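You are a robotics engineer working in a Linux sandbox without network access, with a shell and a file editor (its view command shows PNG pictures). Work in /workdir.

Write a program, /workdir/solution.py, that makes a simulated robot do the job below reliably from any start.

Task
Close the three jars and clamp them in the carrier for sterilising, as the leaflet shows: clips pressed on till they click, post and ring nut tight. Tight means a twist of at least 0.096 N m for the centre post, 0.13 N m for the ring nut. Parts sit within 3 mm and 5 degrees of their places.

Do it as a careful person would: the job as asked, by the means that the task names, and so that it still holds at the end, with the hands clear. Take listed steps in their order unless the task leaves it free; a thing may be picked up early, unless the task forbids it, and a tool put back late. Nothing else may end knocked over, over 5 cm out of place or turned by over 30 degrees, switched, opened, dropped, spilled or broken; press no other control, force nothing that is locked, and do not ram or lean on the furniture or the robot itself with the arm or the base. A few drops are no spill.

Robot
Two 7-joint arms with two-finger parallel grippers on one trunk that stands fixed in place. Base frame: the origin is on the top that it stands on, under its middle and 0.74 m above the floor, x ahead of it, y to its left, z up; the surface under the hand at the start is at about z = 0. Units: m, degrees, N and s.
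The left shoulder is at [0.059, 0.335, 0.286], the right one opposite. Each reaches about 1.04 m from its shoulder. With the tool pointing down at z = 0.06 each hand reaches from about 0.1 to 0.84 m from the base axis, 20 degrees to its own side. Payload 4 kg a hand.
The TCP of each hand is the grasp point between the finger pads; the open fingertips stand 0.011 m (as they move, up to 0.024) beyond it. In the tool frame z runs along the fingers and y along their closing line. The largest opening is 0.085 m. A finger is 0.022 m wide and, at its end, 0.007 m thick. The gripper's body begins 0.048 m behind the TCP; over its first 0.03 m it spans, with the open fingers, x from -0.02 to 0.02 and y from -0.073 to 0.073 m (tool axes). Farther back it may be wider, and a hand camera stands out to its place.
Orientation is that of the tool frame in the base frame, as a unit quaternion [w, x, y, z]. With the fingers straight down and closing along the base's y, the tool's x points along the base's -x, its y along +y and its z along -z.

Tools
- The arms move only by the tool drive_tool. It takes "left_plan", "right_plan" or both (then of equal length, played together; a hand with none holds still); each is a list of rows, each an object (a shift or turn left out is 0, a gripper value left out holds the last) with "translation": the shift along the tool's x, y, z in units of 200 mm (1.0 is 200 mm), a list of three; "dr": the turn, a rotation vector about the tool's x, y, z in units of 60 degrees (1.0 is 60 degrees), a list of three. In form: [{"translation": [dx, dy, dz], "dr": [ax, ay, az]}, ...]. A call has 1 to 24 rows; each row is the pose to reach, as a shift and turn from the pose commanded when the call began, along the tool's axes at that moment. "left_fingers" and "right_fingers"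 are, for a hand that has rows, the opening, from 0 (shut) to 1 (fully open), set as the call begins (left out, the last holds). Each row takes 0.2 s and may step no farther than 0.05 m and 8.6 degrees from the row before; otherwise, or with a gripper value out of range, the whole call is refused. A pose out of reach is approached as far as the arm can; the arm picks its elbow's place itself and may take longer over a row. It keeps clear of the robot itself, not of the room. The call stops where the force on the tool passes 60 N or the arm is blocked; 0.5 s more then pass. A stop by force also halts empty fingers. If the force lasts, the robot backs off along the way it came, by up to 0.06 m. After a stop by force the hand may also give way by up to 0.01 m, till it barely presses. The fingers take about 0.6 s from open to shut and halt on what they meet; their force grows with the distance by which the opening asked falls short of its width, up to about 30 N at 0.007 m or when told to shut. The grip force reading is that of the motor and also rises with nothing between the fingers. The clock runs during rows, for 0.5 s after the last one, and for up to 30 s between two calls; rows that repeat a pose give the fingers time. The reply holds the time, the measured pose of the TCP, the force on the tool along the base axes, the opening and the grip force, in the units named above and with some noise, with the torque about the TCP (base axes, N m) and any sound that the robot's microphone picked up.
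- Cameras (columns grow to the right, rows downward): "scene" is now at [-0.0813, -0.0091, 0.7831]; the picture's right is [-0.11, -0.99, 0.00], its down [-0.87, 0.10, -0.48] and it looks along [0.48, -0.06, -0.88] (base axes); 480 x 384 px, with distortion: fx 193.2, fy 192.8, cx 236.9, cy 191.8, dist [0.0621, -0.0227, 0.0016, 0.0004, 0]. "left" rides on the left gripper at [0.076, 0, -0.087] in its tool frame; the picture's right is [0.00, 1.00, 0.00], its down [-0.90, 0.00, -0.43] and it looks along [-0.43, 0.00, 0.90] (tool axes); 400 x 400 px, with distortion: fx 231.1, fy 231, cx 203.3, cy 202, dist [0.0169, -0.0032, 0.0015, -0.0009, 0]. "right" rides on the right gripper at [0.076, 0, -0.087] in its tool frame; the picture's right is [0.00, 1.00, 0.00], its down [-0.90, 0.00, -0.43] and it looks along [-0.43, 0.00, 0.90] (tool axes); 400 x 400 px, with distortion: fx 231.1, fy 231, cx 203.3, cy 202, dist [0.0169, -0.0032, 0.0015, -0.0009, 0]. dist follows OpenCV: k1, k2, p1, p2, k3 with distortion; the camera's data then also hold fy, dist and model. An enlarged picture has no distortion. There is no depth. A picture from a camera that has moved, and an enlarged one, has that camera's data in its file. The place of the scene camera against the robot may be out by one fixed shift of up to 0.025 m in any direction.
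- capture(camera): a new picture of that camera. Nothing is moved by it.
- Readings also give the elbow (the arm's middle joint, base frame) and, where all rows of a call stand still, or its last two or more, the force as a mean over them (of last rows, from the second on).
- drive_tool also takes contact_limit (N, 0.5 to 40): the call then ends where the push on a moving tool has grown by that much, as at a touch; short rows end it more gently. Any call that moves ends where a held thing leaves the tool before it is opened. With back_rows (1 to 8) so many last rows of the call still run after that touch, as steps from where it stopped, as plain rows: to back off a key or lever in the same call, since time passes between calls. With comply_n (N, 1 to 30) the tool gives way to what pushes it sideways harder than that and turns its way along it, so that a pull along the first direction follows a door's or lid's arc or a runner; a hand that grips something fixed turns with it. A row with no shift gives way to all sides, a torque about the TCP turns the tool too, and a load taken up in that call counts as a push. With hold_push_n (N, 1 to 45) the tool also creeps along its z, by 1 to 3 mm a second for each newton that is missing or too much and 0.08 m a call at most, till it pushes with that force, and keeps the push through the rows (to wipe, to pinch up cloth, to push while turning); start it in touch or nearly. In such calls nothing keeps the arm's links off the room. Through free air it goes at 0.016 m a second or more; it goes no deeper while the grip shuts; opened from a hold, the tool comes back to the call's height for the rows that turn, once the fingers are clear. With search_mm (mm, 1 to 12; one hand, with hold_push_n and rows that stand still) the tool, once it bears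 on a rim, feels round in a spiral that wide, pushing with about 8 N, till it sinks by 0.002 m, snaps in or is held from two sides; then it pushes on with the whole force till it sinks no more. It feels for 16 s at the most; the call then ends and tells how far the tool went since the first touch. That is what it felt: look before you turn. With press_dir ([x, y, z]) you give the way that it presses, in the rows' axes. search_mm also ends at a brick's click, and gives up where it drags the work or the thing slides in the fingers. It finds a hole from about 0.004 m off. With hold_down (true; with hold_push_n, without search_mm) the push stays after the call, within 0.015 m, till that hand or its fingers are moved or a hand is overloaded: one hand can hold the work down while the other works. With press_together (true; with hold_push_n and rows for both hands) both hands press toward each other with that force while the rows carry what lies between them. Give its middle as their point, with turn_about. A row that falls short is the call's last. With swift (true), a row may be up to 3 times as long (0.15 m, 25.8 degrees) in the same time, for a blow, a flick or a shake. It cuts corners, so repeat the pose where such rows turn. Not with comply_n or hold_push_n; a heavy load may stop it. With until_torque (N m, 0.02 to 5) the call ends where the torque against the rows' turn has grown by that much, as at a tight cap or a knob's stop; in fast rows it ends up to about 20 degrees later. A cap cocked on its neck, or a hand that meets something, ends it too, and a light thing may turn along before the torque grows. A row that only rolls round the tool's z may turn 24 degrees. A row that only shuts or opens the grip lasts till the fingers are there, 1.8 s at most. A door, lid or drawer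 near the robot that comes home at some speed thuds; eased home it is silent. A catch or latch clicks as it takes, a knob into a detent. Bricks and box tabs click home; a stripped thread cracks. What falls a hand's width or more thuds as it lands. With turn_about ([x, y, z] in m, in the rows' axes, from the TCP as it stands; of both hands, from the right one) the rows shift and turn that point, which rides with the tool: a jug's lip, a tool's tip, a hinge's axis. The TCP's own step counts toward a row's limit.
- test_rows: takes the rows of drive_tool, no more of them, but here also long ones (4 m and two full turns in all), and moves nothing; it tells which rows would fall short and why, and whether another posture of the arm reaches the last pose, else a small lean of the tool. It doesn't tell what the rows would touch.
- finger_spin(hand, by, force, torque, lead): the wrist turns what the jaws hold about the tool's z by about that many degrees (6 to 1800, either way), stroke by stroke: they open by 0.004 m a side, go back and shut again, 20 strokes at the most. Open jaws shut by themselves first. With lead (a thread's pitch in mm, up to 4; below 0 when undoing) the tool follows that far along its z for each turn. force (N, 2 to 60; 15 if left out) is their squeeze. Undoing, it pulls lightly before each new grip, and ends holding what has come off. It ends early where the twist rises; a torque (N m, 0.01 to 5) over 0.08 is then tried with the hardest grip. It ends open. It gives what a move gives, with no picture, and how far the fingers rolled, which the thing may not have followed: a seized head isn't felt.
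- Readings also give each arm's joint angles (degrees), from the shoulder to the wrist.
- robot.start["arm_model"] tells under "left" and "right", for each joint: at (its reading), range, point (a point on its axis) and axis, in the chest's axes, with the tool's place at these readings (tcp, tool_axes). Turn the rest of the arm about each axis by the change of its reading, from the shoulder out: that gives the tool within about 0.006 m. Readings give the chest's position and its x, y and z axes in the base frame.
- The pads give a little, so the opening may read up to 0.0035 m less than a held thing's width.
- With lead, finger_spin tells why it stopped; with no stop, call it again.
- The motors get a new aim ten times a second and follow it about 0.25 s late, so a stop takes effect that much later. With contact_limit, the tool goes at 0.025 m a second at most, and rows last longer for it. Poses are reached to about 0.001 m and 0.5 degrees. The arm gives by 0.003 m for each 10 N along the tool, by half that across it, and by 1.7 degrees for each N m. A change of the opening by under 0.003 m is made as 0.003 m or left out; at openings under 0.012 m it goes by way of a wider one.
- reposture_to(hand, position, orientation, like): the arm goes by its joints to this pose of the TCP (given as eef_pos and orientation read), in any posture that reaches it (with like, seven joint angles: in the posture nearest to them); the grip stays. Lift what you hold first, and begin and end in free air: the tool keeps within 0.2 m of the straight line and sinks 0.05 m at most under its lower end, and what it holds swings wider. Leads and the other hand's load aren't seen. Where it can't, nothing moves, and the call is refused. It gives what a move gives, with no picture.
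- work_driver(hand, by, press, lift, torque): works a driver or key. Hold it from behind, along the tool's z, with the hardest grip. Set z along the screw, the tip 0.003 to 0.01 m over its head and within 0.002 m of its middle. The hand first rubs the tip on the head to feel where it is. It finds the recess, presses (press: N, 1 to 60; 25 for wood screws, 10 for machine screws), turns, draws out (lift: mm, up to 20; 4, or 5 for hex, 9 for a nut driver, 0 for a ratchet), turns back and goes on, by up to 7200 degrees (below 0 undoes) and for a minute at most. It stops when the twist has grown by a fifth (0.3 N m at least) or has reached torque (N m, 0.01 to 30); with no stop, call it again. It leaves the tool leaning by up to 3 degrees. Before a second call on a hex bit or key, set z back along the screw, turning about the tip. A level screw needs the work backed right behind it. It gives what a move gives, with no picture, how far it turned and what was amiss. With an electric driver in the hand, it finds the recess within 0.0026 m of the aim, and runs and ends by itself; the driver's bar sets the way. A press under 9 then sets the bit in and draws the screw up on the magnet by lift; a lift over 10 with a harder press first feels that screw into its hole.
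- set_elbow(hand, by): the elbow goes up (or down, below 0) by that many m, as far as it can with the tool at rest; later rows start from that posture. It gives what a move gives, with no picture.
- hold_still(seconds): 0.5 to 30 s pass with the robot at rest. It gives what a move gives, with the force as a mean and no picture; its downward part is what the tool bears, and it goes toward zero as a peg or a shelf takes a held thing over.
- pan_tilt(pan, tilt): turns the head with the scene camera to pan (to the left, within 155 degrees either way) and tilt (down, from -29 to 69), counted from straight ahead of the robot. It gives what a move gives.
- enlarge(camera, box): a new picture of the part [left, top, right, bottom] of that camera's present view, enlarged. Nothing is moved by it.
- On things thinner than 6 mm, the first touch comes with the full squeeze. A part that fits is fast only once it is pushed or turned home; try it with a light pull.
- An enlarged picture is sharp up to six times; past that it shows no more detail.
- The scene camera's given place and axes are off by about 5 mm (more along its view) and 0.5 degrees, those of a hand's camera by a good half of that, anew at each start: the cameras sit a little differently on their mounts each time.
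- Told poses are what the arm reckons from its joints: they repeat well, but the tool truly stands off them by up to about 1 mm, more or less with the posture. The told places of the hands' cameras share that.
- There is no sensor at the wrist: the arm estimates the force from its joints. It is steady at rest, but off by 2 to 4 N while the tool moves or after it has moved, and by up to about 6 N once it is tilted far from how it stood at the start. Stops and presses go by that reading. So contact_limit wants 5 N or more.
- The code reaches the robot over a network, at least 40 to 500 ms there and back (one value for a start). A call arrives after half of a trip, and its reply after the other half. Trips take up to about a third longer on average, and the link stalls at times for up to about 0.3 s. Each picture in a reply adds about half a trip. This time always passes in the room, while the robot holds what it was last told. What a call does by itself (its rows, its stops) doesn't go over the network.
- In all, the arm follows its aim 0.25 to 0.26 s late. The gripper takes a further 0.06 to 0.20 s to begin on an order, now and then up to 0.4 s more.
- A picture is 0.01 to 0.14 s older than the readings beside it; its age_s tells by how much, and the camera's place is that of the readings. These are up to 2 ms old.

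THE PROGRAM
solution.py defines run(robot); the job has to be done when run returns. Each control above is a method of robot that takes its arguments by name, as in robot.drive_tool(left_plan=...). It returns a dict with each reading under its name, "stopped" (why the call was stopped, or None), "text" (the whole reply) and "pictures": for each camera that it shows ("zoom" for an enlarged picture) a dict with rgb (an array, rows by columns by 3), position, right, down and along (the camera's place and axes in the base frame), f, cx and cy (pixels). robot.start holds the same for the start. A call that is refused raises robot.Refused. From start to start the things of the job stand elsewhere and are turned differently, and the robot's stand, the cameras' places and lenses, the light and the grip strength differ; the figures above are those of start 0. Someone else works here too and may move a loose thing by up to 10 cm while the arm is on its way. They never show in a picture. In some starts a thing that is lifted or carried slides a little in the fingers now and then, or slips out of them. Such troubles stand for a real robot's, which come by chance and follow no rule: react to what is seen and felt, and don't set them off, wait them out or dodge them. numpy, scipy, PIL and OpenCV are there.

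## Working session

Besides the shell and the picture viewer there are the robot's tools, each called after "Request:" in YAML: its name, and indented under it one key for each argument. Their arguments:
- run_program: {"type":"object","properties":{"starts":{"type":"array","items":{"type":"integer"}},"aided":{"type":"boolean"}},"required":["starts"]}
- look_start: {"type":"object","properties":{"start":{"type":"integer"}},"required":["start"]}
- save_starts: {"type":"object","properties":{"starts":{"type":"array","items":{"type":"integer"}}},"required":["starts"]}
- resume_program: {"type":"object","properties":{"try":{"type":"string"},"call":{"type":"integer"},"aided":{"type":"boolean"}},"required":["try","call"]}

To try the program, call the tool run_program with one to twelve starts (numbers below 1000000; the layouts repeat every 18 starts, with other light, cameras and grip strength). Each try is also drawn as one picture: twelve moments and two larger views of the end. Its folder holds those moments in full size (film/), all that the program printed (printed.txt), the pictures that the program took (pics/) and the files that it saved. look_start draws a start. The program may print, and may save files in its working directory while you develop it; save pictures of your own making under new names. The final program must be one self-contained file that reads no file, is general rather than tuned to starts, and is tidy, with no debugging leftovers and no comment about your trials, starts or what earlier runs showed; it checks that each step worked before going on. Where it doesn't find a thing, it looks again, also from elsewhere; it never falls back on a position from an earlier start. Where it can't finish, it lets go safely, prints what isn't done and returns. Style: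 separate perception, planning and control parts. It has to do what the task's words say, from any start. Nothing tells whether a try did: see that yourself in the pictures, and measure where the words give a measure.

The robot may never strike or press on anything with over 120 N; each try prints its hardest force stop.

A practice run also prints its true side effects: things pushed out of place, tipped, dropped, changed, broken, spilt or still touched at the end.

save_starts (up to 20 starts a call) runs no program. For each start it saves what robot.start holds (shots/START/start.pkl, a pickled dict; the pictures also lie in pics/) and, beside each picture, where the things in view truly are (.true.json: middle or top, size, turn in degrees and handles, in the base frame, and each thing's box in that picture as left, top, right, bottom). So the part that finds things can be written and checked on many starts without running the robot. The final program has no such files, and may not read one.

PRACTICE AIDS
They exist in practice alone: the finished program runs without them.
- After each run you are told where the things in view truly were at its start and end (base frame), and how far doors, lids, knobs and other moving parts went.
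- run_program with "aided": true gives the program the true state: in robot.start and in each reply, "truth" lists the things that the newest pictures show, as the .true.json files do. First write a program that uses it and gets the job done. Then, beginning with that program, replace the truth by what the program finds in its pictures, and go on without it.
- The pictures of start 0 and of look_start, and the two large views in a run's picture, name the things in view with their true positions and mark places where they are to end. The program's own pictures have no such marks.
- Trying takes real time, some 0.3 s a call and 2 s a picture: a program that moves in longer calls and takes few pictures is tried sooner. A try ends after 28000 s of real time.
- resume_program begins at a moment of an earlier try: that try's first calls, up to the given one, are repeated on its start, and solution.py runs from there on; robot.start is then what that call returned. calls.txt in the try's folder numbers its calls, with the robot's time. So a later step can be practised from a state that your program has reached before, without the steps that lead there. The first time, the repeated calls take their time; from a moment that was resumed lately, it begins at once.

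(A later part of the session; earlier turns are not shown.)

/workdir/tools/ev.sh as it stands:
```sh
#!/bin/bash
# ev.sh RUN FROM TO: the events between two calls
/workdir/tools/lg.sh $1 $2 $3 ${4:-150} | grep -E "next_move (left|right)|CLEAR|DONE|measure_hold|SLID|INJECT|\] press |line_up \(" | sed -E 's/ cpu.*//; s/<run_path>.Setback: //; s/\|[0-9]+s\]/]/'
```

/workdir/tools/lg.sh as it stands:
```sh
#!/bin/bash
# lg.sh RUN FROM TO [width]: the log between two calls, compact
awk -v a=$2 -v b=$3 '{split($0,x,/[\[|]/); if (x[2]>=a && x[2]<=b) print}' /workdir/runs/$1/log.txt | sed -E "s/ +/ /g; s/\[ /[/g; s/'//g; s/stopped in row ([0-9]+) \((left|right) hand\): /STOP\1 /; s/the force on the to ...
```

Request:
run_program:
  starts: [127,129,130,131,132,108,134,135,136,137,138,139]
  aided: true

```text
start 127: the program ran to its end; ended at 2825 s after 1402 calls; force stops 0; side effects: none; picture: runs/034_start127/film.png
truly, at the start (base frame, m): little coulis jar middle [0.225, 0.08, 0.05], turned -62.0 degrees; rubber seal middle [0.269, 0.235, 0.019], turned -90.0 degrees; glass lid middle [0.209, -0.256, 0.016], turned 116.0 degrees; little coulis jar middle [0.365, 0.13, 0.05], turned -90.0 degrees; rubber seal middle [0.365, 0.235, 0.019], turned -90.0 degrees; glass lid middle [0.365, -0.24, 0.018], turned -90.0 degrees; little coulis jar middle [0.488, 0.107, 0.05], turned -172.0 degrees; rubber seal middle [0.461, 0.235, 0.019], turned -90.0 degrees; glass lid middle [0.456, -0.207, 0.018], turned -25.0 degrees; three-armed holder middle [0.278, -0.13, 0.018], turned 90.0 degrees; spring clip middle [0.263, -0.396, 0.017], turned 4.0 degrees; spring clip middle [0.335, -0.307, 0.017], turned 14.0 degrees; spring clip middle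 [0.429, -0.389, 0.017], turned 165.0 degrees; centre post middle [0.255, 0.015, 0.072], turned -90.0 degrees; ring nut middle [0.27, -0.023, 0.02], turned 151.0 degrees; jar carrier leaflet middle [0.628, -0.203, 0.133], turned -90.0 degrees
truly, at the end (base frame, m): little coulis jar middle [0.433, -0.103, 0.059], turned -59.0 degrees; rubber seal middle [0.346, -0.055, 0.091], turned -88.0 degrees; glass lid middle [0.432, -0.103, 0.1], turned 42.0 degrees; little coulis jar middle [0.35, -0.055, 0.059], turned -129.0 degrees; rubber seal middle [0.434, -0.107, 0.091], turned 29.0 degrees; glass lid middle [0.349, -0.054, 0.1], turned -71.0 degrees; little coulis jar middle [0.434, -0.007, 0.059], turned -137.0 degrees; rubber seal middle [0.436, -0.004, 0.091], turned 149.0 degrees; glass lid middle [0.435, -0.007, 0.1], turned 26.0 degrees; three-armed holder middle [0.411, -0.044, 0.131], turned 151.0 degrees; spring clip middle [0.433, -0.103, 0.102], turned 91.0 degrees; spring clip middle [0.35, -0.055, 0.102], turned 90.0 degrees; spring clip middle [0.434, -0.007, 0.102], turned -89.0 degrees; centre post middle [0.405, -0.055, 0.087], turned -40.0 degrees; ring nut middle [0.405, -0.055, 0.166], turned 129.0 degrees; little blue t-shirt middle [0.486, 0.433, 0.035], its own corners (two of the hem, then the upper outer ends) [[0.411, 0.435, 0.002], [0.477, 0.44, 0.001], [0.539, 0.342, 0.001], [0.428, 0.515, 0.001]], the middle of its top edge [0.575, 0.41, 0.002], 21% lying open
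[254|493s] survey board (364.3,-55.0,0.0|y0.1 t0.0) missing [] cpu 72.6
[279|666s] tighten 1424 694! 2! 1! True
Setback: the jar is not where it was.
[411|885s] INJECT jar moved (415.8,134.3,9.7|y-30.4 t0.3)
[425|907s] INJECT drop (414.2,63.2,125.0|y179.6 t0.0)
Setback: the seal has slipped out.
[464|974s] check_carrier ['seal', 'jar'] cpu 7.1
[544|1118s] INJECT drop (348.8,221.1,125.0|y-157.8 t0.0)
Setback: the seal has slipped out.
[571|1167s] INJECT drop (348.3,30.9,125.0|y173.3 t0.0)
Setback: the seal has slipped out.
[609|1232s] check_carrier ['seal'] cpu 7.7
Setback: the fingers did not close on the seal.
[795|1603s] SLID seal [0.7 0.2 0.4] [ 1.1 -2.4 -0.2]
[899|1792s] SLID lid [-0.1  0.   0.3] [-0.4  0.3  0. ]
[1281|2506s] !! REFUSED reposture_to was refused: it found no way there; nothing moved
[1394|2811s] tighten 2174 12! 1! 2! True
[1402|2824s] END real 80 min cpu 5 min rss 374 MB

start 129: the program ran to its end; ended at 3042 s after 1545 calls; force stops 0; side effects: none; picture: runs/034_start129/film.png
truly, at the start (base frame, m): little coulis jar middle [0.233, 0.059, 0.05], turned -121.0 degrees; rubber seal middle [0.269, 0.185, 0.019], turned -90.0 degrees; glass lid middle [0.281, -0.289, 0.018], turned -176.0 degrees; little coulis jar middle [0.389, 0.046, 0.05], turned 85.0 degrees; rubber seal middle [0.365, 0.185, 0.019], turned -90.0 degrees; glass lid middle [0.365, -0.29, 0.018], turned -90.0 degrees; little coulis jar middle [0.507, 0.057, 0.05], turned 84.0 degrees; rubber seal middle [0.461, 0.185, 0.019], turned -90.0 degrees; glass lid middle [0.467, -0.274, 0.018], turned -131.0 degrees; three-armed holder middle [0.278, -0.18, 0.018], turned 90.0 degrees; spring clip middle [0.3, -0.459, 0.018], turned -37.0 degrees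; spring clip middle [0.255, -0.384, 0.017], turned -87.0 degrees; spring clip middle [0.422, -0.423, 0.017], turned -36.0 degrees; centre post middle [0.255, -0.035, 0.072], turned -90.0 degrees; ring nut middle [0.201, -0.071, 0.015], turned -90.0 degrees; jar carrier leaflet middle [0.638, -0.266, 0.133], turned -89.0 degrees
truly, at the end (base frame, m): little coulis jar middle [0.433, -0.155, 0.059], turned -27.0 degrees; rubber seal middle [0.346, -0.105, 0.091], turned -91.0 degrees; glass lid middle [0.433, -0.154, 0.1], turned 146.0 degrees; little coulis jar middle [0.349, -0.105, 0.059], turned 48.0 degrees; rubber seal middle [0.436, -0.054, 0.091], turned 148.0 degrees; glass lid middle [0.349, -0.104, 0.1], turned -89.0 degrees; little coulis jar middle [0.434, -0.057, 0.059], turned 66.0 degrees; rubber seal middle [0.435, -0.158, 0.091], turned -151.0 degrees; glass lid middle [0.434, -0.056, 0.1], turned -57.0 degrees; three-armed holder middle [0.411, -0.094, 0.131], turned 150.0 degrees; spring clip middle [0.433, -0.155, 0.102], turned -90.0 degrees; spring clip middle [0.349, -0.105, 0.102], turned 90.0 degrees; spring clip middle [0.434, -0.057, 0.102], turned 90.0 degrees; centre post middle [0.405, -0.105, 0.087], turned -136.0 degrees; ring nut middle [0.405, -0.105, 0.166], turned -19.0 degrees; little blue t-shirt middle [0.486, 0.383, 0.035], its own corners (two of the hem, then the upper outer ends) [[0.411, 0.385, 0.002], [0.477, 0.39, 0.001], [0.539, 0.292, 0.001], [0.428, 0.465, 0.001]], the middle of its top edge [0.575, 0.36, 0.002], 21% lying open
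[364|692s] survey board (364.7,-104.2,0.0|y-0.1 t0.0) missing [] cpu 127.3
[389|860s] tighten 1423 693! 1! 1! True
[485|1000s] INJECT drop (452.6,-5.4,125.0|y176.3 t0.0)
Setback: the seal has slipped out.
[522|1065s] check_carrier ['seal'] cpu 7.2
[559|1132s] INJECT drop (325.8,-31.7,125.0|y177.5 t0.0)
Setback: the seal has slipped out.
[597|1206s] check_carrier ['seal'] cpu 8.9
[620|1244s] INJECT drop (382.6,171.4,125.0|y-165.6 t0.0)
Setback: the seal has slipped out.
[646|1293s] SLID seal [ 0.7 -0.1 -5.6] [-4.8 -2.4 -0.2]
Setback: the seal does not lie as it should.
[790|1538s] SLID seal [ 0.7 -0.1  0.6] [ 0.1 -1.  -0.2]
[1077|2090s] !! REFUSED reposture_to was refused: it found no way there; nothing moved
Setback: the clip is not where it was.
[1539|3033s] tighten 2171 35! 3! 1! True
[1545|3042s] END real 87 min cpu 7 min rss 374 MB

start 130: the program ran to its end; ended at 2403 s after 1383 calls; force stops 0; side effects: none; picture: runs/034_start130/film.png
truly, at the start (base frame, m): little coulis jar middle [0.169, 0.14, 0.05], turned 122.0 degrees; rubber seal middle [0.219, 0.235, 0.019], turned -90.0 degrees; glass lid middle [0.23, -0.262, 0.018], turned 78.0 degrees; little coulis jar middle [0.343, 0.112, 0.05], turned 148.0 degrees; rubber seal middle [0.315, 0.235, 0.019], turned -90.0 degrees; glass lid middle [0.315, -0.24, 0.018], turned -90.0 degrees; little coulis jar middle [0.445, 0.116, 0.05], turned -44.0 degrees; rubber seal middle [0.411, 0.235, 0.019], turned -90.0 degrees; glass lid middle [0.411, -0.24, 0.018], turned -90.0 degrees; three-armed holder middle [0.228, -0.13, 0.018], turned 90.0 degrees; spring clip middle [0.244, -0.412, 0.016], turned 31.0 degrees; spring clip middle [0.315, -0.345, 0.03], turned -90.0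 degrees; spring clip middle [0.449, -0.358, 0.017], turned -88.0 degrees; centre post middle [0.205, 0.015, 0.072], turned -90.0 degrees; ring nut middle [0.155, -0.036, 0.015], turned -90.0 degrees; jar carrier leaflet middle [0.591, -0.214, 0.133], turned -90.0 degrees
truly, at the end (base frame, m): little coulis jar middle [0.384, -0.106, 0.059], turned 162.0 degrees; rubber seal middle [0.386, -0.109, 0.091], turned 31.0 degrees; glass lid middle [0.384, -0.105, 0.1], turned 24.0 degrees; little coulis jar middle [0.3, -0.056, 0.059], turned 127.0 degrees; rubber seal middle [0.385, -0.005, 0.091], turned 151.0 degrees; glass lid middle [0.301, -0.056, 0.1], turned -113.0 degrees; little coulis jar middle [0.383, -0.008, 0.059], turned -64.0 degrees; rubber seal middle [0.297, -0.056, 0.091], turned -90.0 degrees; glass lid middle [0.383, -0.009, 0.1], turned -26.0 degrees; three-armed holder middle [0.362, -0.045, 0.131], turned 151.0 degrees; spring clip middle [0.384, -0.106, 0.102], turned -89.0 degrees; spring clip middle [0.383, -0.008, 0.102], turned 91.0 degrees; spring clip middle [0.3, -0.056, 0.102], turned 91.0 degrees; centre post middle [0.355, -0.056, 0.087], turned -124.0 degrees; ring nut middle [0.355, -0.056, 0.166], turned 3.0 degrees; little blue t-shirt middle [0.436, 0.433, 0.035], its own corners (two of the hem, then the upper outer ends) [[0.361, 0.434, 0.002], [0.427, 0.44, 0.001], [0.489, 0.341, 0.001], [0.378, 0.515, 0.001]], the middle of its top edge [0.526, 0.41, 0.002], 21% lying open
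[401|667s] survey board (315.0,-54.9,-0.0|y0.1 t0.0) missing [] cpu 114.4
[428|846s] tighten 1428 682! 0! 11! 2! 2! True
[531|978s] INJECT drop (409.8,58.9,125.0|y-145.9 t0.0)
Setback: the seal has slipped out.
[568|1040s] check_carrier ['seal'] cpu 7.4
[590|1072s] INJECT drop (338.6,196.5,125.0|y177.7 t0.0)
Setback: the seal has slipped out.
[617|1106s] INJECT drop (248.0,218.7,125.0|y138.4 t0.0)
Setback: the seal has slipped out.
Setback: the fingers did not close on the seal.
[701|1237s] SLID seal [-4.  -0.4  1.2] [-3.4  6.  -0.4]
[1377|2393s] tighten 2180 18! 5! 1! True
[1383|2403s] END real 71 min cpu 5 min rss 374 MB

start 131: the program ran to its end; ended at 2269 s after 1378 calls; force stops 0; side effects: none; picture: runs/034_start131/film.png
truly, at the start (base frame, m): little coulis jar middle [0.222, 0.093, 0.05], turned -90.0 degrees; rubber seal middle [0.219, 0.235, 0.019], turned -90.0 degrees; glass lid middle [0.219, -0.24, 0.018], turned -90.0 degrees; little coulis jar middle [0.315, 0.13, 0.05], turned -90.0 degrees; rubber seal middle [0.315, 0.235, 0.019], turned -90.0 degrees; glass lid middle [0.315, -0.24, 0.018], turned -90.0 degrees; little coulis jar middle [0.419, 0.111, 0.05], turned 75.0 degrees; rubber seal middle [0.411, 0.235, 0.019], turned -90.0 degrees; glass lid middle [0.411, -0.24, 0.018], turned -90.0 degrees; three-armed holder middle [0.228, -0.13, 0.018], turned 90.0 degrees; spring clip middle [0.24, -0.415, 0.014], turned -15.0 degrees; spring clip middle [0.274, -0.314, 0.017], turned 126.0 degrees; spring clip middle [0.348, -0.378, 0.017], turned -40.0 degrees; centre post middle [0.205, 0.015, 0.072], turned -90.0 degrees; ring nut middle [0.2, -0.045, 0.037], turned -90.0 degrees; jar carrier leaflet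 middle [0.586, -0.215, 0.133], turned -91.0 degrees
truly, at the end (base frame, m): little coulis jar middle [0.384, -0.104, 0.059], turned -59.0 degrees; rubber seal middle [0.385, -0.004, 0.091], turned 153.0 degrees; glass lid middle [0.383, -0.104, 0.1], turned -114.0 degrees; little coulis jar middle [0.3, -0.055, 0.059], turned -135.0 degrees; rubber seal middle [0.296, -0.055, 0.091], turned -91.0 degrees; glass lid middle [0.301, -0.055, 0.1], turned -80.0 degrees; little coulis jar middle [0.383, -0.007, 0.059], turned 52.0 degrees; rubber seal middle [0.386, -0.108, 0.091], turned 29.0 degrees; glass lid middle [0.384, -0.008, 0.1], turned 11.0 degrees; three-armed holder middle [0.362, -0.043, 0.131], turned 150.0 degrees; spring clip middle [0.384, -0.104, 0.102], turned -91.0 degrees; spring clip middle [0.383, -0.007, 0.102], turned 90.0 degrees; spring clip middle [0.3, -0.055, 0.102], turned 90.0 degrees; centre post middle [0.355, -0.055, 0.087], turned -94.0 degrees; ring nut middle [0.355, -0.055, 0.166], turned -110.0 degrees; little blue t-shirt middle [0.436, 0.433, 0.035], its own corners (two of the hem, then the upper outer ends) [[0.361, 0.434, 0.002], [0.427, 0.44, 0.001], [0.489, 0.341, 0.001], [0.378, 0.515, 0.001]], the middle of its top edge [0.526, 0.41, 0.002], 21% lying open
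[332|507s] survey board (314.4,-54.9,0.0|y-0.1 t0.0) missing [] cpu 108.3
[359|692s] tighten 1434 692! 12! 2! 0! True
[459|809s] INJECT drop (438.6,220.8,125.0|y-130.1 t0.0)
Setback: the seal has slipped out.
[484|841s] INJECT drop (394.7,45.4,125.0|y153.3 t0.0)
Setback: the seal has slipped out.
[527|901s] check_carrier ['seal'] cpu 8.7
[575|980s] INJECT drop (234.9,196.2,125.0|y142.4 t0.0)
Setback: the seal has slipped out.
[654|1102s] !! drive_tool stopped in row 1 (left hand): the held thing left the tool; the commanded pose is now the measured o
[763|1280s] SLID seal [2.3 0.2 0.7] [ 1.3 -0.3  0.2]
Setback: the fingers did not close on the lid.
[1298|2059s] SLID nut [-0.3 -0.1 -0.2] [0.2 1.3 0.1]
[1372|2261s] tighten 2170 9! 1! 4! True
[1378|2269s] END real 68 min cpu 5 min rss 375 MB

start 132: the program ran to its end; ended at 1677 s after 907 calls; force stops 0; side effects: none; picture: runs/034_start132/film.png
truly, at the start (base frame, m): little coulis jar middle [0.143, 0.091, 0.029], turned -97.0 degrees; rubber seal middle [0.269, 0.235, 0.019], turned -90.0 degrees; glass lid middle [0.257, -0.253, 0.018], turned -68.0 degrees; little coulis jar middle [0.365, 0.13, 0.05], turned -90.0 degrees; rubber seal middle [0.365, 0.235, 0.019], turned -90.0 degrees; glass lid middle [0.372, -0.258, 0.018], turned -79.0 degrees; little coulis jar middle [0.586, 0.12, 0.029], turned -94.0 degrees; rubber seal middle [0.461, 0.235, 0.019], turned -90.0 degrees; glass lid middle [0.466, -0.265, 0.018], turned -4.0 degrees; three-armed holder middle [0.278, -0.13, 0.018], turned 90.0 degrees; spring clip middle [0.221, -0.363, 0.017], turned -126.0 degrees; spring clip middle [0.338, -0.348, 0.017], turned 93.0 degrees; spring clip middle [0.382, -0.408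, 0.017], turned -90.0 degrees; centre post middle [0.255, 0.015, 0.072], turned -90.0 degrees; ring nut middle [0.25, -0.045, 0.037], turned -90.0 degrees; jar carrier leaflet middle [0.632, -0.215, 0.133], turned -89.0 degrees
truly, at the end (base frame, m): little coulis jar middle [0.434, -0.104, 0.059], turned -27.0 degrees; rubber seal middle [0.284, 0.23, 0.017], turned -50.0 degrees; glass lid middle [0.257, -0.253, 0.018], turned -68.0 degrees; little coulis jar middle [0.434, -0.007, 0.059], turned -62.0 degrees; rubber seal middle [0.444, 0.047, 0.023], turned -99.0 degrees; glass lid middle [0.372, -0.258, 0.018], turned -79.0 degrees; little coulis jar middle [0.349, -0.054, 0.059], turned 88.0 degrees; rubber seal middle [0.436, -0.004, 0.091], turned 149.0 degrees; glass lid middle [0.466, -0.265, 0.018], turned -4.0 degrees; three-armed holder middle [0.278, -0.13, 0.018], turned 90.0 degrees; spring clip middle [0.221, -0.363, 0.017], turned -126.0 degrees; spring clip middle [0.338, -0.348, 0.017], turned 93.0 degrees; spring clip middle [0.382, -0.408, 0.017], turned -90.0 degrees; centre post middle [0.405, -0.055, 0.087], turned -128.0 degrees; ring nut middle [0.25, -0.045, 0.037], turned -90.0 degrees; carrier base middle [0.405, -0.055, 0.025], turned -90.0 degrees
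[233|390s] survey board (364.4,-55.0,0.0|y0.1 t0.0) missing [] cpu 60.9
[259|566s] tighten 1455 2! 1! 0! True
[472|900s] INJECT drop (355.5,57.9,125.0|y160.8 t0.0)
Setback: the seal has slipped out.
[508|962s] check_carrier ['seal'] cpu 7.0
[530|997s] INJECT drop (460.1,39.4,125.0|y177.8 t0.0)
Setback: the seal has slipped out.
[566|1056s] check_carrier ['seal'] cpu 7.5
[605|1120s] INJECT drop (285.5,233.3,125.0|y-139.7 t0.0)
Setback: the seal has slipped out.
Setback: the fingers did not close on the seal.
Setback: the fingers did not close on the seal.
Setback: the fingers did not close on the seal.
Setback: the fingers did not close on the seal.
Setback: the fingers did not close on the seal.
Setback: the fingers did not close on the seal.
Setback: the fingers did not close on the seal.
Setback: the fingers did not close on the seal.
Setback: the fingers did not close on the seal.
Setback: the fingers did not close on the seal.
Setback: the fingers did not close on the seal.
Setback: the fingers did not close on the seal.
[907|1677s] ^^^^^^^^^^^^^^^^^^^^^^
  File "solution.py", line 2915, in make
    _make(self,move)
    ~~~~~^^^^^^^^^^^
  File "solution.py", line 2867, in make
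    _make(self,move); seat=move.seat
    ~~~~~^^^^^^^^^^^
  File "solution.py", line 2724, in make
    self.handler.clear_hand(move.arm)
    ~~~~~~~~~~~~~~~~~~~~~~~^^^^^^^^^^
  File "solution.py", line 2862, in clear
    if D.setbacks>globals().get('LIMIT',9): raise Enough()
                                            ^^^^^^^^^^^^^^
<run_path>.Enough

[907|1677s] END real 43 min cpu 4 min rss 374 MB

start 108: the program ran to its end; ended at 1842 s after 1068 calls; force stops 0; side effects: none; picture: runs/034_start108/film.png
truly, at the start (base frame, m): little coulis jar middle [0.247, 0.106, 0.05], turned 169.0 degrees; rubber seal middle [0.269, 0.235, 0.019], turned -90.0 degrees; glass lid middle [0.235, -0.237, 0.018], turned -93.0 degrees; little coulis jar middle [0.371, 0.096, 0.05], turned -8.0 degrees; rubber seal middle [0.365, 0.235, 0.019], turned -90.0 degrees; glass lid middle [0.365, -0.24, 0.018], turned -90.0 degrees; little coulis jar middle [0.47, 0.152, 0.05], turned -179.0 degrees; rubber seal middle [0.461, 0.235, 0.019], turned -90.0 degrees; glass lid middle [0.461, -0.24, 0.018], turned -90.0 degrees; three-armed holder middle [0.278, -0.13, 0.018], turned 90.0 degrees; spring clip middle [0.274, -0.329, 0.017], turned -70.0 degrees; spring clip middle [0.228, -0.355, 0.017], turned 121.0 degrees; spring clip middle [0.453, -0.319, 0.017], turned 83.0 degrees; centre post middle [0.255, 0.015, 0.072], turned -90.0 degrees; jar carrier leaflet middle [0.629, -0.204, 0.133], turned -90.0 degrees; carrier base middle [0.405, -0.055, 0.025], turned -90.0 degrees
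truly, at the end (base frame, m): little coulis jar middle [0.432, -0.104, 0.059], turned 178.0 degrees; rubber seal middle [0.434, -0.107, 0.091], turned 29.0 degrees; glass lid middle [0.431, -0.103, 0.1], turned -148.0 degrees; little coulis jar middle [0.348, -0.054, 0.059], turned -14.0 degrees; rubber seal middle [0.344, -0.054, 0.091], turned -90.0 degrees; glass lid middle [0.347, -0.054, 0.1], turned -62.0 degrees; little coulis jar middle [0.434, -0.005, 0.059], turned 124.0 degrees; rubber seal middle [0.436, -0.002, 0.091], turned 149.0 degrees; glass lid middle [0.433, -0.005, 0.1], turned -36.0 degrees; three-armed holder middle [0.411, -0.065, 0.131], turned 29.0 degrees; spring clip middle [0.432, -0.104, 0.102], turned 89.0 degrees; spring clip middle [0.434, -0.005, 0.102], turned 89.0 degrees; spring clip middle [0.348, -0.054, 0.102], turned 89.0 degrees; centre post middle [0.405, -0.054, 0.087], turned -157.0 degrees; ring nut middle [0.405, -0.054, 0.166], turned -20.0 degrees; little blue t-shirt middle [0.486, 0.433, 0.035], its own corners (two of the hem, then the upper outer ends) [[0.411, 0.434, 0.002], [0.477, 0.44, 0.001], [0.539, 0.341, 0.001], [0.428, 0.515, 0.001]], the middle of its top edge [0.576, 0.41, 0.002], 21% lying open
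[237|371s] survey board (364.7,-55.1,0.0|y0.1 t0.0) missing [] cpu 67.1
[262|534s] tighten 1412 682! 0! 0! True
Setback: the jar is not where it was.
[400|726s] SLID seal [-0.1 -0.   2.8] [-0.1 -3.1  0.4]
Setback: the fingers did not close on the seal.
[589|1023s] SLID lid [0.1 0.  1.4] [-0.1 -0.1 -0. ]
[921|1529s] SLID holder [ 0.4 -0.   1.3] [-0.5  1.3 -3.3]
[1062|1834s] tighten 2170 8! 4! 1! True
[1068|1842s] END real 60 min cpu 4 min rss 369 MB

start 134: the program ran to its end; ended at 2252 s after 1070 calls; force stops 0; side effects: none; picture: runs/034_start134/film.png
truly, at the start (base frame, m): little coulis jar middle [0.247, 0.101, 0.05], turned -137.0 degrees; rubber seal middle [0.269, 0.235, 0.019], turned -90.0 degrees; glass lid middle [0.258, -0.31, 0.018], turned 102.0 degrees; little coulis jar middle [0.374, 0.112, 0.05], turned -137.0 degrees; rubber seal middle [0.365, 0.235, 0.019], turned -90.0 degrees; glass lid middle [0.365, -0.24, 0.018], turned -90.0 degrees; little coulis jar middle [0.58, 0.104, 0.03], turned 94.0 degrees; rubber seal middle [0.461, 0.235, 0.019], turned -90.0 degrees; glass lid middle [0.461, -0.24, 0.018], turned -90.0 degrees; three-armed holder middle [0.202, -0.137, 0.016], turned -49.0 degrees; spring clip middle [0.301, -0.408, 0.017], turned -176.0 degrees; spring clip middle [0.346, -0.372, 0.017], turned 19.0 degrees; spring clip middle [0.47, -0.392, 0.017], turned 165.0 degrees; centre post middle [0.255, 0.015, 0.072], turned -90.0 degrees; ring nut middle [0.208, 0.019, 0.014], turned 152.0 degrees; carrier base middle [0.405, -0.055, 0.025], turned -90.0 degrees
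truly, at the end (base frame, m): little coulis jar middle [0.348, -0.055, 0.059], turned -138.0 degrees; rubber seal middle [0.434, -0.106, 0.091], turned 30.0 degrees; glass lid middle [0.431, -0.102, 0.1], turned 161.0 degrees; little coulis jar middle [0.432, -0.006, 0.059], turned -129.0 degrees; rubber seal middle [0.345, -0.055, 0.091], turned -90.0 degrees; glass lid middle [0.348, -0.054, 0.1], turned -56.0 degrees; little coulis jar middle [0.432, -0.103, 0.059], turned 70.0 degrees; rubber seal middle [0.435, -0.003, 0.091], turned 149.0 degrees; glass lid middle [0.432, -0.006, 0.1], turned -58.0 degrees; three-armed holder middle [0.39, -0.055, 0.131], turned -90.0 degrees; spring clip middle [0.432, -0.006, 0.102], turned 90.0 degrees; spring clip middle [0.348, -0.055, 0.102], turned 90.0 degrees; spring clip middle [0.432, -0.103, 0.102], turned 91.0 degrees; centre post middle [0.404, -0.055, 0.087], turned -158.0 degrees; ring nut middle [0.404, -0.055, 0.166], turned 70.0 degrees; little blue t-shirt middle [0.486, 0.433, 0.035], its own corners (two of the hem, then the upper outer ends) [[0.411, 0.434, 0.002], [0.477, 0.44, 0.001], [0.539, 0.341, 0.001], [0.428, 0.515, 0.001]], the middle of its top edge [0.576, 0.41, 0.002], 21% lying open
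[285|570s] survey board (365.0,-55.0,0.0|y-0.0 t0.0) missing [] cpu 94.7
[317|757s] tighten 1417 687! 1! 0! True
[989|2004s] SLID nut [-0.5  0.1  3.6] [0.1 3.5 0.5]
[1063|2241s] tighten 2172 40! 3! 2! True
[1070|2252s] END real 67 min cpu 3 min rss 373 MB

start 135: the program ran to its end; ended at 1662 s after 968 calls; force stops 0; side effects: none; picture: runs/034_start135/film.png
truly, at the start (base frame, m): little coulis jar middle [0.221, 0.101, 0.05], turned -81.0 degrees; rubber seal middle [0.269, 0.235, 0.019], turned -90.0 degrees; glass lid middle [0.253, -0.253, 0.018], turned -124.0 degrees; little coulis jar middle [0.361, 0.15, 0.05], turned 84.0 degrees; rubber seal middle [0.365, 0.235, 0.019], turned -90.0 degrees; glass lid middle [0.365, -0.24, 0.018], turned -90.0 degrees; little coulis jar middle [0.495, 0.093, 0.05], turned -5.0 degrees; rubber seal middle [0.461, 0.235, 0.019], turned -90.0 degrees; glass lid middle [0.452, -0.212, 0.018], turned 6.0 degrees; three-armed holder middle [0.278, -0.13, 0.018], turned 90.0 degrees; spring clip middle [0.3, -0.397, 0.017], turned -34.0 degrees; spring clip middle [0.225, -0.386, 0.017], turned 147.0 degrees; spring clip middle [0.383, -0.33, 0.017], turned 171.0 degrees; centre post middle [0.255, 0.015, 0.072], turned -90.0 degrees; ring nut middle [0.223, -0.031, 0.014], turned 102.0 degrees; jar carrier leaflet middle [0.639, -0.215, 0.133], turned -89.0 degrees
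truly, at the end (base frame, m): little coulis jar middle [0.434, -0.104, 0.059], turned 22.0 degrees; rubber seal middle [0.435, -0.107, 0.091], turned 30.0 degrees; glass lid middle [0.433, -0.104, 0.1], turned 162.0 degrees; little coulis jar middle [0.351, -0.054, 0.059], turned 44.0 degrees; rubber seal middle [0.347, -0.054, 0.091], turned -90.0 degrees; glass lid middle [0.351, -0.054, 0.1], turned -76.0 degrees; little coulis jar middle [0.435, -0.006, 0.059], turned -4.0 degrees; rubber seal middle [0.437, -0.003, 0.091], turned 150.0 degrees; glass lid middle [0.435, -0.006, 0.1], turned 39.0 degrees; three-armed holder middle [0.413, -0.066, 0.131], turned 30.0 degrees; spring clip middle [0.434, -0.104, 0.102], turned 90.0 degrees; spring clip middle [0.351, -0.054, 0.102], turned 90.0 degrees; spring clip middle [0.435, -0.006, 0.102], turned 90.0 degrees; centre post middle [0.406, -0.055, 0.087], turned -97.0 degrees; ring nut middle [0.406, -0.055, 0.166], turned -30.0 degrees; little blue t-shirt middle [0.486, 0.433, 0.035], its own corners (two of the hem, then the upper outer ends) [[0.411, 0.434, 0.002], [0.477, 0.44, 0.001], [0.539, 0.341, 0.001], [0.428, 0.515, 0.001]], the middle of its top edge [0.576, 0.41, 0.002], 21% lying open
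[230|373s] survey board (364.8,-55.8,0.0|y0.1 t0.0) missing [] cpu 63.5
[255|534s] tighten 1412 682! 1! 0! True
[696|1158s] SLID clip [-0.1 -0.2  2.1] [1.  0.4 0.2]
[818|1352s] SLID holder [0.4 0.2 1.5] [-1.3 -0.4 -2.3]
[826|1360s] SLID holder [-0.5 -0.   0.3] [ 0.3  2.2 -2. ]
[962|1654s] tighten 2181 17! 6! 1! True
[968|1662s] END real 54 min cpu 3 min rss 374 MB

start 136: the program ran to its end; ended at 1778 s after 1022 calls; force stops 0; side effects: none; picture: runs/034_start136/film.png
truly, at the start (base frame, m): little coulis jar middle [0.238, 0.113, 0.05], turned -149.0 degrees; rubber seal middle [0.269, 0.235, 0.019], turned -90.0 degrees; glass lid middle [0.314, -0.393, 0.018], turned -179.0 degrees; little coulis jar middle [0.375, 0.11, 0.05], turned 121.0 degrees; rubber seal middle [0.365, 0.235, 0.019], turned -90.0 degrees; glass lid middle [0.365, -0.24, 0.018], turned -90.0 degrees; little coulis jar middle [0.477, 0.098, 0.05], turned 119.0 degrees; rubber seal middle [0.461, 0.235, 0.019], turned -90.0 degrees; glass lid middle [0.451, -0.209, 0.018], turned 12.0 degrees; three-armed holder middle [0.278, -0.13, 0.018], turned 90.0 degrees; spring clip middle [0.21, -0.347, 0.016], turned 148.0 degrees; spring clip middle [0.307, -0.302, 0.017], turned -166.0 degrees; spring clip middle [0.421, -0.309, 0.017], turned 159.0 degrees; centre post middle [0.255, 0.015, 0.072], turned -90.0 degrees; ring nut middle [0.269, -0.029, 0.02], turned -81.0 degrees; jar carrier leaflet middle [0.63, -0.22, 0.133], turned -90.0 degrees
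truly, at the end (base frame, m): little coulis jar middle [0.434, -0.104, 0.059], turned -76.0 degrees; rubber seal middle [0.436, -0.107, 0.091], turned 30.0 degrees; glass lid middle [0.435, -0.104, 0.1], turned -120.0 degrees; little coulis jar middle [0.35, -0.055, 0.059], turned 78.0 degrees; rubber seal middle [0.346, -0.055, 0.091], turned -89.0 degrees; glass lid middle [0.351, -0.055, 0.1], turned -78.0 degrees; little coulis jar middle [0.434, -0.006, 0.059], turned 105.0 degrees; rubber seal middle [0.435, -0.003, 0.091], turned 152.0 degrees; glass lid middle [0.433, -0.006, 0.1], turned 60.0 degrees; three-armed holder middle [0.411, -0.044, 0.131], turned 150.0 degrees; spring clip middle [0.434, -0.104, 0.102], turned 89.0 degrees; spring clip middle [0.35, -0.055, 0.102], turned 91.0 degrees; spring clip middle [0.434, -0.006, 0.102], turned 91.0 degrees; centre post middle [0.405, -0.055, 0.087], turned -96.0 degrees; ring nut middle [0.405, -0.055, 0.166], turned 54.0 degrees; little blue t-shirt middle [0.486, 0.433, 0.035], its own corners (two of the hem, then the upper outer ends) [[0.411, 0.435, 0.002], [0.477, 0.44, 0.001], [0.539, 0.342, 0.001], [0.428, 0.515, 0.001]], the middle of its top edge [0.575, 0.41, 0.002], 21% lying open
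[256|428s] survey board (365.0,-54.9,0.0|y-0.1 t0.0) missing [] cpu 70.4
[282|591s] tighten 1413 683! 0! 2! True
Setback: the lid is not where it was.
[1015|1770s] tighten 2174 47! 1! 2! True
[1022|1778s] END real 56 min cpu 3 min rss 370 MB

start 137: the program ran to its end; ended at 1969 s after 1013 calls; force stops 0; side effects: none; picture: runs/034_start137/film.png
truly, at the start (base frame, m): little coulis jar middle [0.269, 0.1, 0.05], turned 22.0 degrees; rubber seal middle [0.269, 0.235, 0.019], turned -90.0 degrees; glass lid middle [0.269, -0.24, 0.018], turned -90.0 degrees; little coulis jar middle [0.365, 0.13, 0.05], turned -90.0 degrees; rubber seal middle [0.365, 0.235, 0.019], turned -90.0 degrees; glass lid middle [0.365, -0.24, 0.018], turned -90.0 degrees; little coulis jar middle [0.58, 0.1, 0.03], turned 83.0 degrees; rubber seal middle [0.461, 0.235, 0.019], turned -90.0 degrees; glass lid middle [0.449, -0.214, 0.018], turned 87.0 degrees; three-armed holder middle [0.278, -0.13, 0.018], turned 90.0 degrees; spring clip middle [0.23, -0.323, 0.017], turned -58.0 degrees; spring clip middle [0.336, -0.363, 0.017], turned -25.0 degrees; spring clip middle [0.461, -0.391, 0.017], turned -143.0 degrees; centre post middle [0.255, 0.015, 0.072], turned -90.0 degrees; ring nut middle [0.25, -0.045, 0.037], turned -90.0 degrees; jar carrier leaflet middle [0.63, -0.22, 0.133], turned -90.0 degrees
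truly, at the end (base frame, m): little coulis jar middle [0.35, -0.053, 0.059], turned 57.0 degrees; rubber seal middle [0.436, -0.106, 0.091], turned 30.0 degrees; glass lid middle [0.434, -0.101, 0.1], turned -53.0 degrees; little coulis jar middle [0.434, -0.005, 0.059], turned -66.0 degrees; rubber seal middle [0.346, -0.053, 0.091], turned -91.0 degrees; glass lid middle [0.35, -0.052, 0.1], turned -61.0 degrees; little coulis jar middle [0.434, -0.102, 0.059], turned 119.0 degrees; rubber seal middle [0.436, -0.002, 0.091], turned 151.0 degrees; glass lid middle [0.434, -0.004, 0.1], turned 109.0 degrees; three-armed holder middle [0.412, -0.064, 0.131], turned 30.0 degrees; spring clip middle [0.434, -0.102, 0.102], turned 90.0 degrees; spring clip middle [0.35, -0.053, 0.102], turned 90.0 degrees; spring clip middle [0.434, -0.005, 0.102], turned -90.0 degrees; centre post middle [0.405, -0.054, 0.087], turned -44.0 degrees; ring nut middle [0.405, -0.054, 0.166], turned -119.0 degrees; little blue t-shirt middle [0.486, 0.433, 0.035], its own corners (two of the hem, then the upper outer ends) [[0.411, 0.435, 0.002], [0.477, 0.44, 0.001], [0.539, 0.342, 0.001], [0.428, 0.515, 0.001]], the middle of its top edge [0.575, 0.41, 0.002], 21% lying open
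[228|417s] survey board (365.4,-54.5,0.0|y-0.1 t0.0) missing [] cpu 62.2
[257|602s] tighten 1456 710! 16! 1! 1! True
[1006|1959s] tighten 2182 49! 1! 3! True
[1013|1968s] END real 62 min cpu 3 min rss 374 MB

start 138: the program ran to its end; ended at 1914 s after 1189 calls; force stops 0; side effects: none; picture: runs/034_start138/film.png
truly, at the start (base frame, m): little coulis jar middle [0.268, 0.109, 0.05], turned -52.0 degrees; rubber seal middle [0.269, 0.235, 0.019], turned -90.0 degrees; glass lid middle [0.208, -0.278, 0.016], turned -13.0 degrees; little coulis jar middle [0.365, 0.13, 0.05], turned -90.0 degrees; rubber seal middle [0.365, 0.235, 0.019], turned -90.0 degrees; glass lid middle [0.365, -0.24, 0.018], turned -90.0 degrees; little coulis jar middle [0.499, 0.119, 0.05], turned -74.0 degrees; rubber seal middle [0.461, 0.235, 0.019], turned -90.0 degrees; glass lid middle [0.461, -0.24, 0.018], turned -90.0 degrees; three-armed holder middle [0.223, -0.158, 0.02], turned 97.0 degrees; spring clip middle [0.244, -0.407, 0.017], turned 163.0 degrees; spring clip middle [0.331, -0.367, 0.017], turned 28.0 degrees; spring clip middle [0.481, -0.298, 0.017], turned 171.0 degrees; centre post middle [0.255, 0.015, 0.072], turned -90.0 degrees; ring nut middle [0.25, -0.045, 0.037], turned -90.0 degrees; jar carrier leaflet middle [0.634, -0.224, 0.133], turned -90.0 degrees
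truly, at the end (base frame, m): little coulis jar middle [0.433, -0.104, 0.059], turned -72.0 degrees; rubber seal middle [0.435, -0.107, 0.091], turned 30.0 degrees; glass lid middle [0.434, -0.104, 0.1], turned -89.0 degrees; little coulis jar middle [0.35, -0.057, 0.059], turned -130.0 degrees; rubber seal middle [0.346, -0.057, 0.091], turned -89.0 degrees; glass lid middle [0.349, -0.057, 0.1], turned -53.0 degrees; little coulis jar middle [0.434, -0.007, 0.059], turned -123.0 degrees; rubber seal middle [0.436, -0.004, 0.091], turned 151.0 degrees; glass lid middle [0.435, -0.007, 0.1], turned -24.0 degrees; three-armed holder middle [0.413, -0.068, 0.131], turned 31.0 degrees; spring clip middle [0.434, -0.007, 0.102], turned -90.0 degrees; spring clip middle [0.433, -0.104, 0.102], turned 89.0 degrees; spring clip middle [0.35, -0.057, 0.102], turned 89.0 degrees; centre post middle [0.405, -0.056, 0.087], turned -126.0 degrees; ring nut middle [0.405, -0.056, 0.166], turned -124.0 degrees; little blue t-shirt middle [0.486, 0.433, 0.035], its own corners (two of the hem, then the upper outer ends) [[0.411, 0.434, 0.002], [0.477, 0.44, 0.001], [0.539, 0.341, 0.001], [0.428, 0.515, 0.001]], the middle of its top edge [0.576, 0.41, 0.002], 21% lying open
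[253|390s] survey board (364.3,-55.2,0.0|y-0.0 t0.0) missing [] cpu 72.6
[278|562s] tighten 1414 684! 0! 0! True
[297|588s] !! drive_tool stopped in row 4 (left hand): the held thing left the tool; the commanded pose is now the measured o
Setback: the jar has slipped out.
Setback: the jar is not where it was.
[348|664s] !! drive_tool stopped in row 4 (left hand): the held thing left the tool; the commanded pose is now the measured o
Setback: the jar has slipped out.
[508|870s] SLID seal [ 3.  -0.4  8. ] [ 0.1 -8.9  0.3]
Setback: the seal does not lie as it should.
Setback: the seal is not where it was.
[827|1306s] SLID clip [0.2 0.  3.5] [ 0.4 -0.   0.1]
[1073|1651s] SLID nut [ 2.7  0.2 26.4] [ 0.1 -3.7 -0.1]
Setback: the nut has slid too far in the fingers.
[1182|1905s] tighten 2173 37! 1! 1! True
[1189|1914s] END real 61 min cpu 3 min rss 374 MB

start 139: the program ran to its end; ended at 1918 s after 1002 calls; force stops 0; side effects: none; picture: runs/034_start139/film.png
truly, at the start (base frame, m): little coulis jar middle [0.226, 0.087, 0.05], turned -144.0 degrees; rubber seal middle [0.269, 0.235, 0.019], turned -90.0 degrees; glass lid middle [0.269, -0.24, 0.018], turned -90.0 degrees; little coulis jar middle [0.336, 0.126, 0.05], turned -114.0 degrees; rubber seal middle [0.365, 0.235, 0.019], turned -90.0 degrees; glass lid middle [0.365, -0.24, 0.018], turned -90.0 degrees; little coulis jar middle [0.428, 0.116, 0.05], turned -13.0 degrees; rubber seal middle [0.461, 0.235, 0.019], turned -90.0 degrees; glass lid middle [0.461, -0.24, 0.018], turned -90.0 degrees; three-armed holder middle [0.278, -0.13, 0.018], turned 90.0 degrees; spring clip middle [0.285, -0.398, 0.017], turned 82.0 degrees; spring clip middle [0.33, -0.301, 0.017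], turned -5.0 degrees; spring clip middle [0.425, -0.391, 0.017], turned 157.0 degrees; centre post middle [0.255, 0.015, 0.072], turned -90.0 degrees; ring nut middle [0.25, -0.045, 0.037], turned -90.0 degrees; carrier base middle [0.405, -0.055, 0.025], turned -90.0 degrees
truly, at the end (base frame, m): little coulis jar middle [0.433, -0.105, 0.059], turned -61.0 degrees; rubber seal middle [0.435, -0.108, 0.091], turned 31.0 degrees; glass lid middle [0.433, -0.105, 0.1], turned -117.0 degrees; little coulis jar middle [0.35, -0.056, 0.059], turned -99.0 degrees; rubber seal middle [0.346, -0.056, 0.091], turned -91.0 degrees; glass lid middle [0.35, -0.057, 0.1], turned -54.0 degrees; little coulis jar middle [0.434, -0.007, 0.059], turned -16.0 degrees; rubber seal middle [0.436, -0.004, 0.091], turned 148.0 degrees; glass lid middle [0.434, -0.007, 0.1], turned -45.0 degrees; three-armed holder middle [0.411, -0.045, 0.131], turned 150.0 degrees; spring clip middle [0.433, -0.105, 0.102], turned -90.0 degrees; spring clip middle [0.35, -0.056, 0.102], turned 90.0 degrees; spring clip middle [0.434, -0.007, 0.102], turned 90.0 degrees; centre post middle [0.405, -0.056, 0.087], turned -108.0 degrees; ring nut middle [0.405, -0.056, 0.166], turned -126.0 degrees; little blue t-shirt middle [0.486, 0.433, 0.035], its own corners (two of the hem, then the upper outer ends) [[0.411, 0.434, 0.002], [0.477, 0.44, 0.001], [0.539, 0.341, 0.001], [0.428, 0.515, 0.001]], the middle of its top edge [0.576, 0.41, 0.002], 21% lying open
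[244|425s] survey board (364.9,-54.9,0.0|y0.1 t0.0) missing [] cpu 67.0
[271|596s] tighten 1413 683! 1! 0! True
Setback: the fingers did not close on the clip.
[996|1908s] tighten 2175 13! 1! 2! True
[1002|1918s] END real 60 min cpu 3 min rss 374 MB
```

```bash
cd /workdir && export OMP_NUM_THREADS=1; tools/ev.sh 034_start132 600 910 170 | head -40; echo; tools/lg.sh 034_start132 690 735 175 | grep -vE "view " | head -50
```

```text
[601] measure_hold hold (-40.8,0.9,6.7|y0.7 t155.0) seen (-38.1,0.9,1.7|y0.8 t148.9)
[605] INJECT drop (285.5,233.3,125.0|y-139.7 t0.0)
[607] CLEAR HAND the seal has slipped out
[617] next_move left seal (347.2,61.1,10.0|y155.9 t0.0) w10/0 pitch 0->0 SEAT (433.1,-6.2,89.2|y60.1 t0.0) cost 990
[629] measure_hold hold (-43.9,0.1,24.2|y-0.1 t179.9) seen (-44.1,0.1,22.8|y0.1 t178.5)
[640] line_up (434.0,-5.5,89.2|y60.1 t0.0)
[651] press -0.6 mm above
[657] press 0.2 mm above
[670] DONE seal (434.0,-5.5,89.2|y60.1 t0.0) TRUE(436,-4,91|y149 t0 z90-93)
[670] next_move left seal (443.9,41.3,32.6|y-179.3 t47.7) w10/0 pitch 48->0 DOWN (367.8,135.0,10.0|y180.0 t0.0) cost 539
[682] CLEAR HAND the fingers did not close on the seal
[691] next_move left seal (442.8,47.5,21.5|y163.7 t22.1) w10/0 pitch 20->4 DOWN (467.3,133.3,10.0|y150.0 t0.0) cost 442
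[701] CLEAR HAND the fingers did not close on the seal
[710] next_move left seal (444.5,47.1,21.7|y165.9 t22.5) w10/0 pitch 20->4 DOWN (467.3,133.3,10.0|y150.0 t0.0) cost 502
[721] CLEAR HAND the fingers did not close on the seal
[730] next_move left seal (445.2,47.1,21.5|y166.1 t22.1) w10/0 pitch 20->12 DOWN (467.3,133.3,10.0|y150.0 t0.0) cost 615
[741] CLEAR HAND the fingers did not close on the seal
[750] next_move left seal (449.8,46.2,21.7|y170.9 t22.5) w10/0 pitch 20->5 DOWN (467.8,135.1,10.0|y180.0 t0.0) cost 563
[761] CLEAR HAND the fingers did not close on the seal
[770] next_move left seal (450.4,45.6,21.5|y170.8 t22.2) w10/0 pitch 20->12 DOWN (467.8,135.1,10.0|y180.0 t0.0) cost 670
[783] CLEAR HAND the fingers did not close on the seal
[792] next_move left seal (449.3,48.0,21.4|y168.9 t22.1) w10/0 pitch 20->3 DOWN (467.8,135.1,10.0|y180.0 t0.0) cost 607
[802] CLEAR HAND the fingers did not close on the seal
[820] next_move left seal (451.2,46.1,21.5|y171.2 t22.2) w10/0 pitch 20->5 DOWN (467.8,135.1,10.0|y180.0 t0.0) cost 679
[830] CLEAR HAND the fingers did not close on the seal
[839] next_move left seal (451.2,46.0,21.4|y172.1 t21.8) w10/0 pitch 20->10 DOWN (467.8,135.1,10.0|y180.0 t0.0) cost 762
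[849] CLEAR HAND the fingers did not close on the seal
[858] next_move left seal (455.7,42.9,21.6|y-179.5 t22.3) w10/0 pitch 20->7 DOWN (367.8,135.0,10.0|y180.0 t0.0) cost 519
[868] CLEAR HAND the fingers did not close on the seal
[878] next_move left seal (452.0,44.5,21.6|y179.1 t22.3) w10/0 pitch 20->7 DOWN (467.8,135.1,10.0|y180.0 t0.0) cost 557
[888] CLEAR HAND the fingers did not close on the seal
[897] next_move left seal (451.3,46.3,21.6|y-179.4 t22.4) w10/0 pitch 20->9 DOWN (467.8,135.1,10.0|y180.0 t0.0) cost 740
[907] CLEAR HAND the fingers did not close on the seal

[691|1269s] identify seal 0.78 c1.05 (442.8,47.5,22.9|y163.7 t22.1) mid [439.4 49. 23.8] TRUE(440,49,22|y-108 t22 z8-37) [685, 688, 691]
[691|1269s] next_move left seal (442.8,47.5,21.5|y163.7 t22.1) w10/0 pitch 20->4 DOWN (467.3,133.3,10.0|y150.0 t0.0) cost 442 cpu 4.3
[692|1276s] . drive l 1 {fingers: 0.253} [460. 276.9 175.6] F [-1.0, -3.0, 0.0] Mz -0.21 o 0.0221 g 0.1 
[693|1280s] . drive l 13 [467.2 67.7 95.3] F [0.0, -2.5, -0.1] Mz -0.18 o 0.0221 g 0.0 
[695|1281s] fit seal 0.73/222 c0.95 (442.6,46.6,23.1|y163.9 t22.1) d [-0.3 -0.9 1.6] 0.1 TRUE(440,49,22|y-108 t22 z8-37)
[696|1284s] . drive l 6 {cl: 8} [467.7 51.4 49.8] F [-0.1, -1.7, 0.4] Mz -0.08 o 0.0221 g 0.0 
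[698|1286s] . drive l 5 {cl: 6.0} [467.9 51.5 45. ] F [-1.8, -1.0, -0.8] Mz -0.05 o 0.0221 g 0.1 
[699|1288s] . drive l 1 {fingers: 0.0} [467.8 51.5 45. ] F [-1.7, -1.1, -0.8] Mz -0.05 o 0.0 g 27.2 
[700|1289s] . drive l 1 {fingers: 0.253} [467.8 51.5 44.9] F [-1.8, -1.1, -0.8] Mz -0.04 o 0.0221 g 0.1 
[701|1290s] . drive l 3 [467.2 67.3 87.5] F [-1.3, -1.0, 0.1] Mz -0.1 o 0.0221 g 0.2 
[701|1290s] pick SETBACK the fingers did not close on the seal
[701|1290s] CLEAR HAND <run_path>.Setback: the fingers did not close on the seal
[702|1292s] . drive l 3 [439.6 91.8 171.4] F [-2.2, -1.3, -2.2] Mz -0.14 o 0.0221 g 0.1 
[705|1297s] . drive l 8 [287.5 99.2 210.5] F [-2.2, 0.4, 1.5] Mz -0.12 o 0.0221 g 0.1 
[708|1302s] . drive l 9 [458.4 279.2 165. ] F [-2.7, -2.2, -0.2] Mz -0.09 o 0.0221 g 0.1 
[710|1303s] identify seal 0.78 c1.03 (444.5,47.1,22.9|y165.9 t22.5) mid [441.1 48.4 23.9] TRUE(442,48,22|y-105 t22 z8-37) [704, 707, 710]
[710|1303s] next_move left seal (444.5,47.1,21.7|y165.9 t22.5) w10/0 pitch 20->4 DOWN (467.3,133.3,10.0|y150.0 t0.0) cost 502 cpu 4.2
[711|1310s] . drive l 1 {fingers: 0.253} [458.9 280.1 164.8] F [-3.2, -1.6, -0.9] Mz 0.03 o 0.0221 g 0.1 
[712|1316s] . drive l 24 [466.9 153.9 130. ] F [-0.4, 0.0, 0.2] Mz -0.08 o 0.0221 g 0.1 
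[713|1319s] . drive l 13 [473.2 60. 96. ] F [-1.4, -2.2, -0.5] Mz -0.15 o 0.0221 g 0.2 
[715|1320s] fit seal 0.80/276 c1.19 (445.8,48.5,23.6|y166.0 t22.5) d [1.2 1.4 1.9] 0.1 TRUE(442,48,22|y-105 t22 z8-37)
[716|1323s] . drive l 5 {cl: 8} [470.8 46.4 53. ] F [-2.5, -2.7, 0.1] Mz -0.04 o 0.0221 g 0.1 
[718|1326s] . drive l 5 {cl: 6.0} [471.1 46.6 48.3] F [-2.8, -1.9, -1.2] Mz 0.11 o 0.0221 g 0.1 
[719|1327s] . drive l 1 {fingers: 0.0} [471.2 46.5 48.3] F [-2.9, -1.9, -1.1] Mz 0.11 o 0.0 g 24.0 
[720|1328s] . drive l 1 {fingers: 0.253} [471.2 46.5 48.3] F [-2.8, -1.9, -1.2] Mz 0.12 o 0.0221 g 0.1 
[721|1329s] . drive l 3 [474.9 61.7 91.3] F [-1.5, -2.1, -0.3] Mz -0.25 o 0.0221 g 0.0 
[721|1329s] pick SETBACK the fingers did not close on the seal
[721|1329s] CLEAR HAND <run_path>.Setback: the fingers did not close on the seal
[722|1332s] . drive l 8 [394.5 -13.6 195.9] F [-1.6, -0.8, -2.5] Mz -0.06 o 0.0221 g 0.0 
[725|1336s] . drive l 6 [504.2 160.6 227.9] F [-1.8, -1.7, -1.5] Mz -0.12 o 0.0221 g 0.1 
[728|1343s] . drive l 20 [284.1 80.6 210.3] F [-2.3, -0.8, -0.5] Mz -0.1 o 0.0221 g 0.1 
[730|1344s] identify seal 0.78 c1.05 (445.2,47.1,22.7|y166.1 t22.1) mid [441.7 48.4 23.7] TRUE(442,48,22|y-105 t22 z8-37) [724, 727, 730]
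[730|1344s] next_move left seal (445.2,47.1,21.5|y166.1 t22.1) w10/0 pitch 20->12 DOWN (467.3,133.3,10.0|y150.0 t0.0) cost 615 cpu 4.2
[731|1351s] . drive l 1 {fingers: 0.253} [284.3 80.5 210.6] F [-2.1, -0.6, -0.4] Mz -0.11 o 0.0221 g 0.1 
[732|1353s] . drive l 5 [355. 78.4 179.7] F [-2.8, 0.9, -0.6] Mz -0.16 o 0.0221 g 0.0 
[733|1355s] . drive l 6 [461.2 75.1 95.6] F [0.1, -1.8, -0.4] Mz -0.13 o 0.0221 g 0.3 
[735|1356s] fit seal 0.78/276 c1.13 (445.0,48.3,23.1|y166.1 t22.1) d [-0.2 1.3 1.7] 0.0 TRUE(442,48,22|y-105 t22 z8-37)
```

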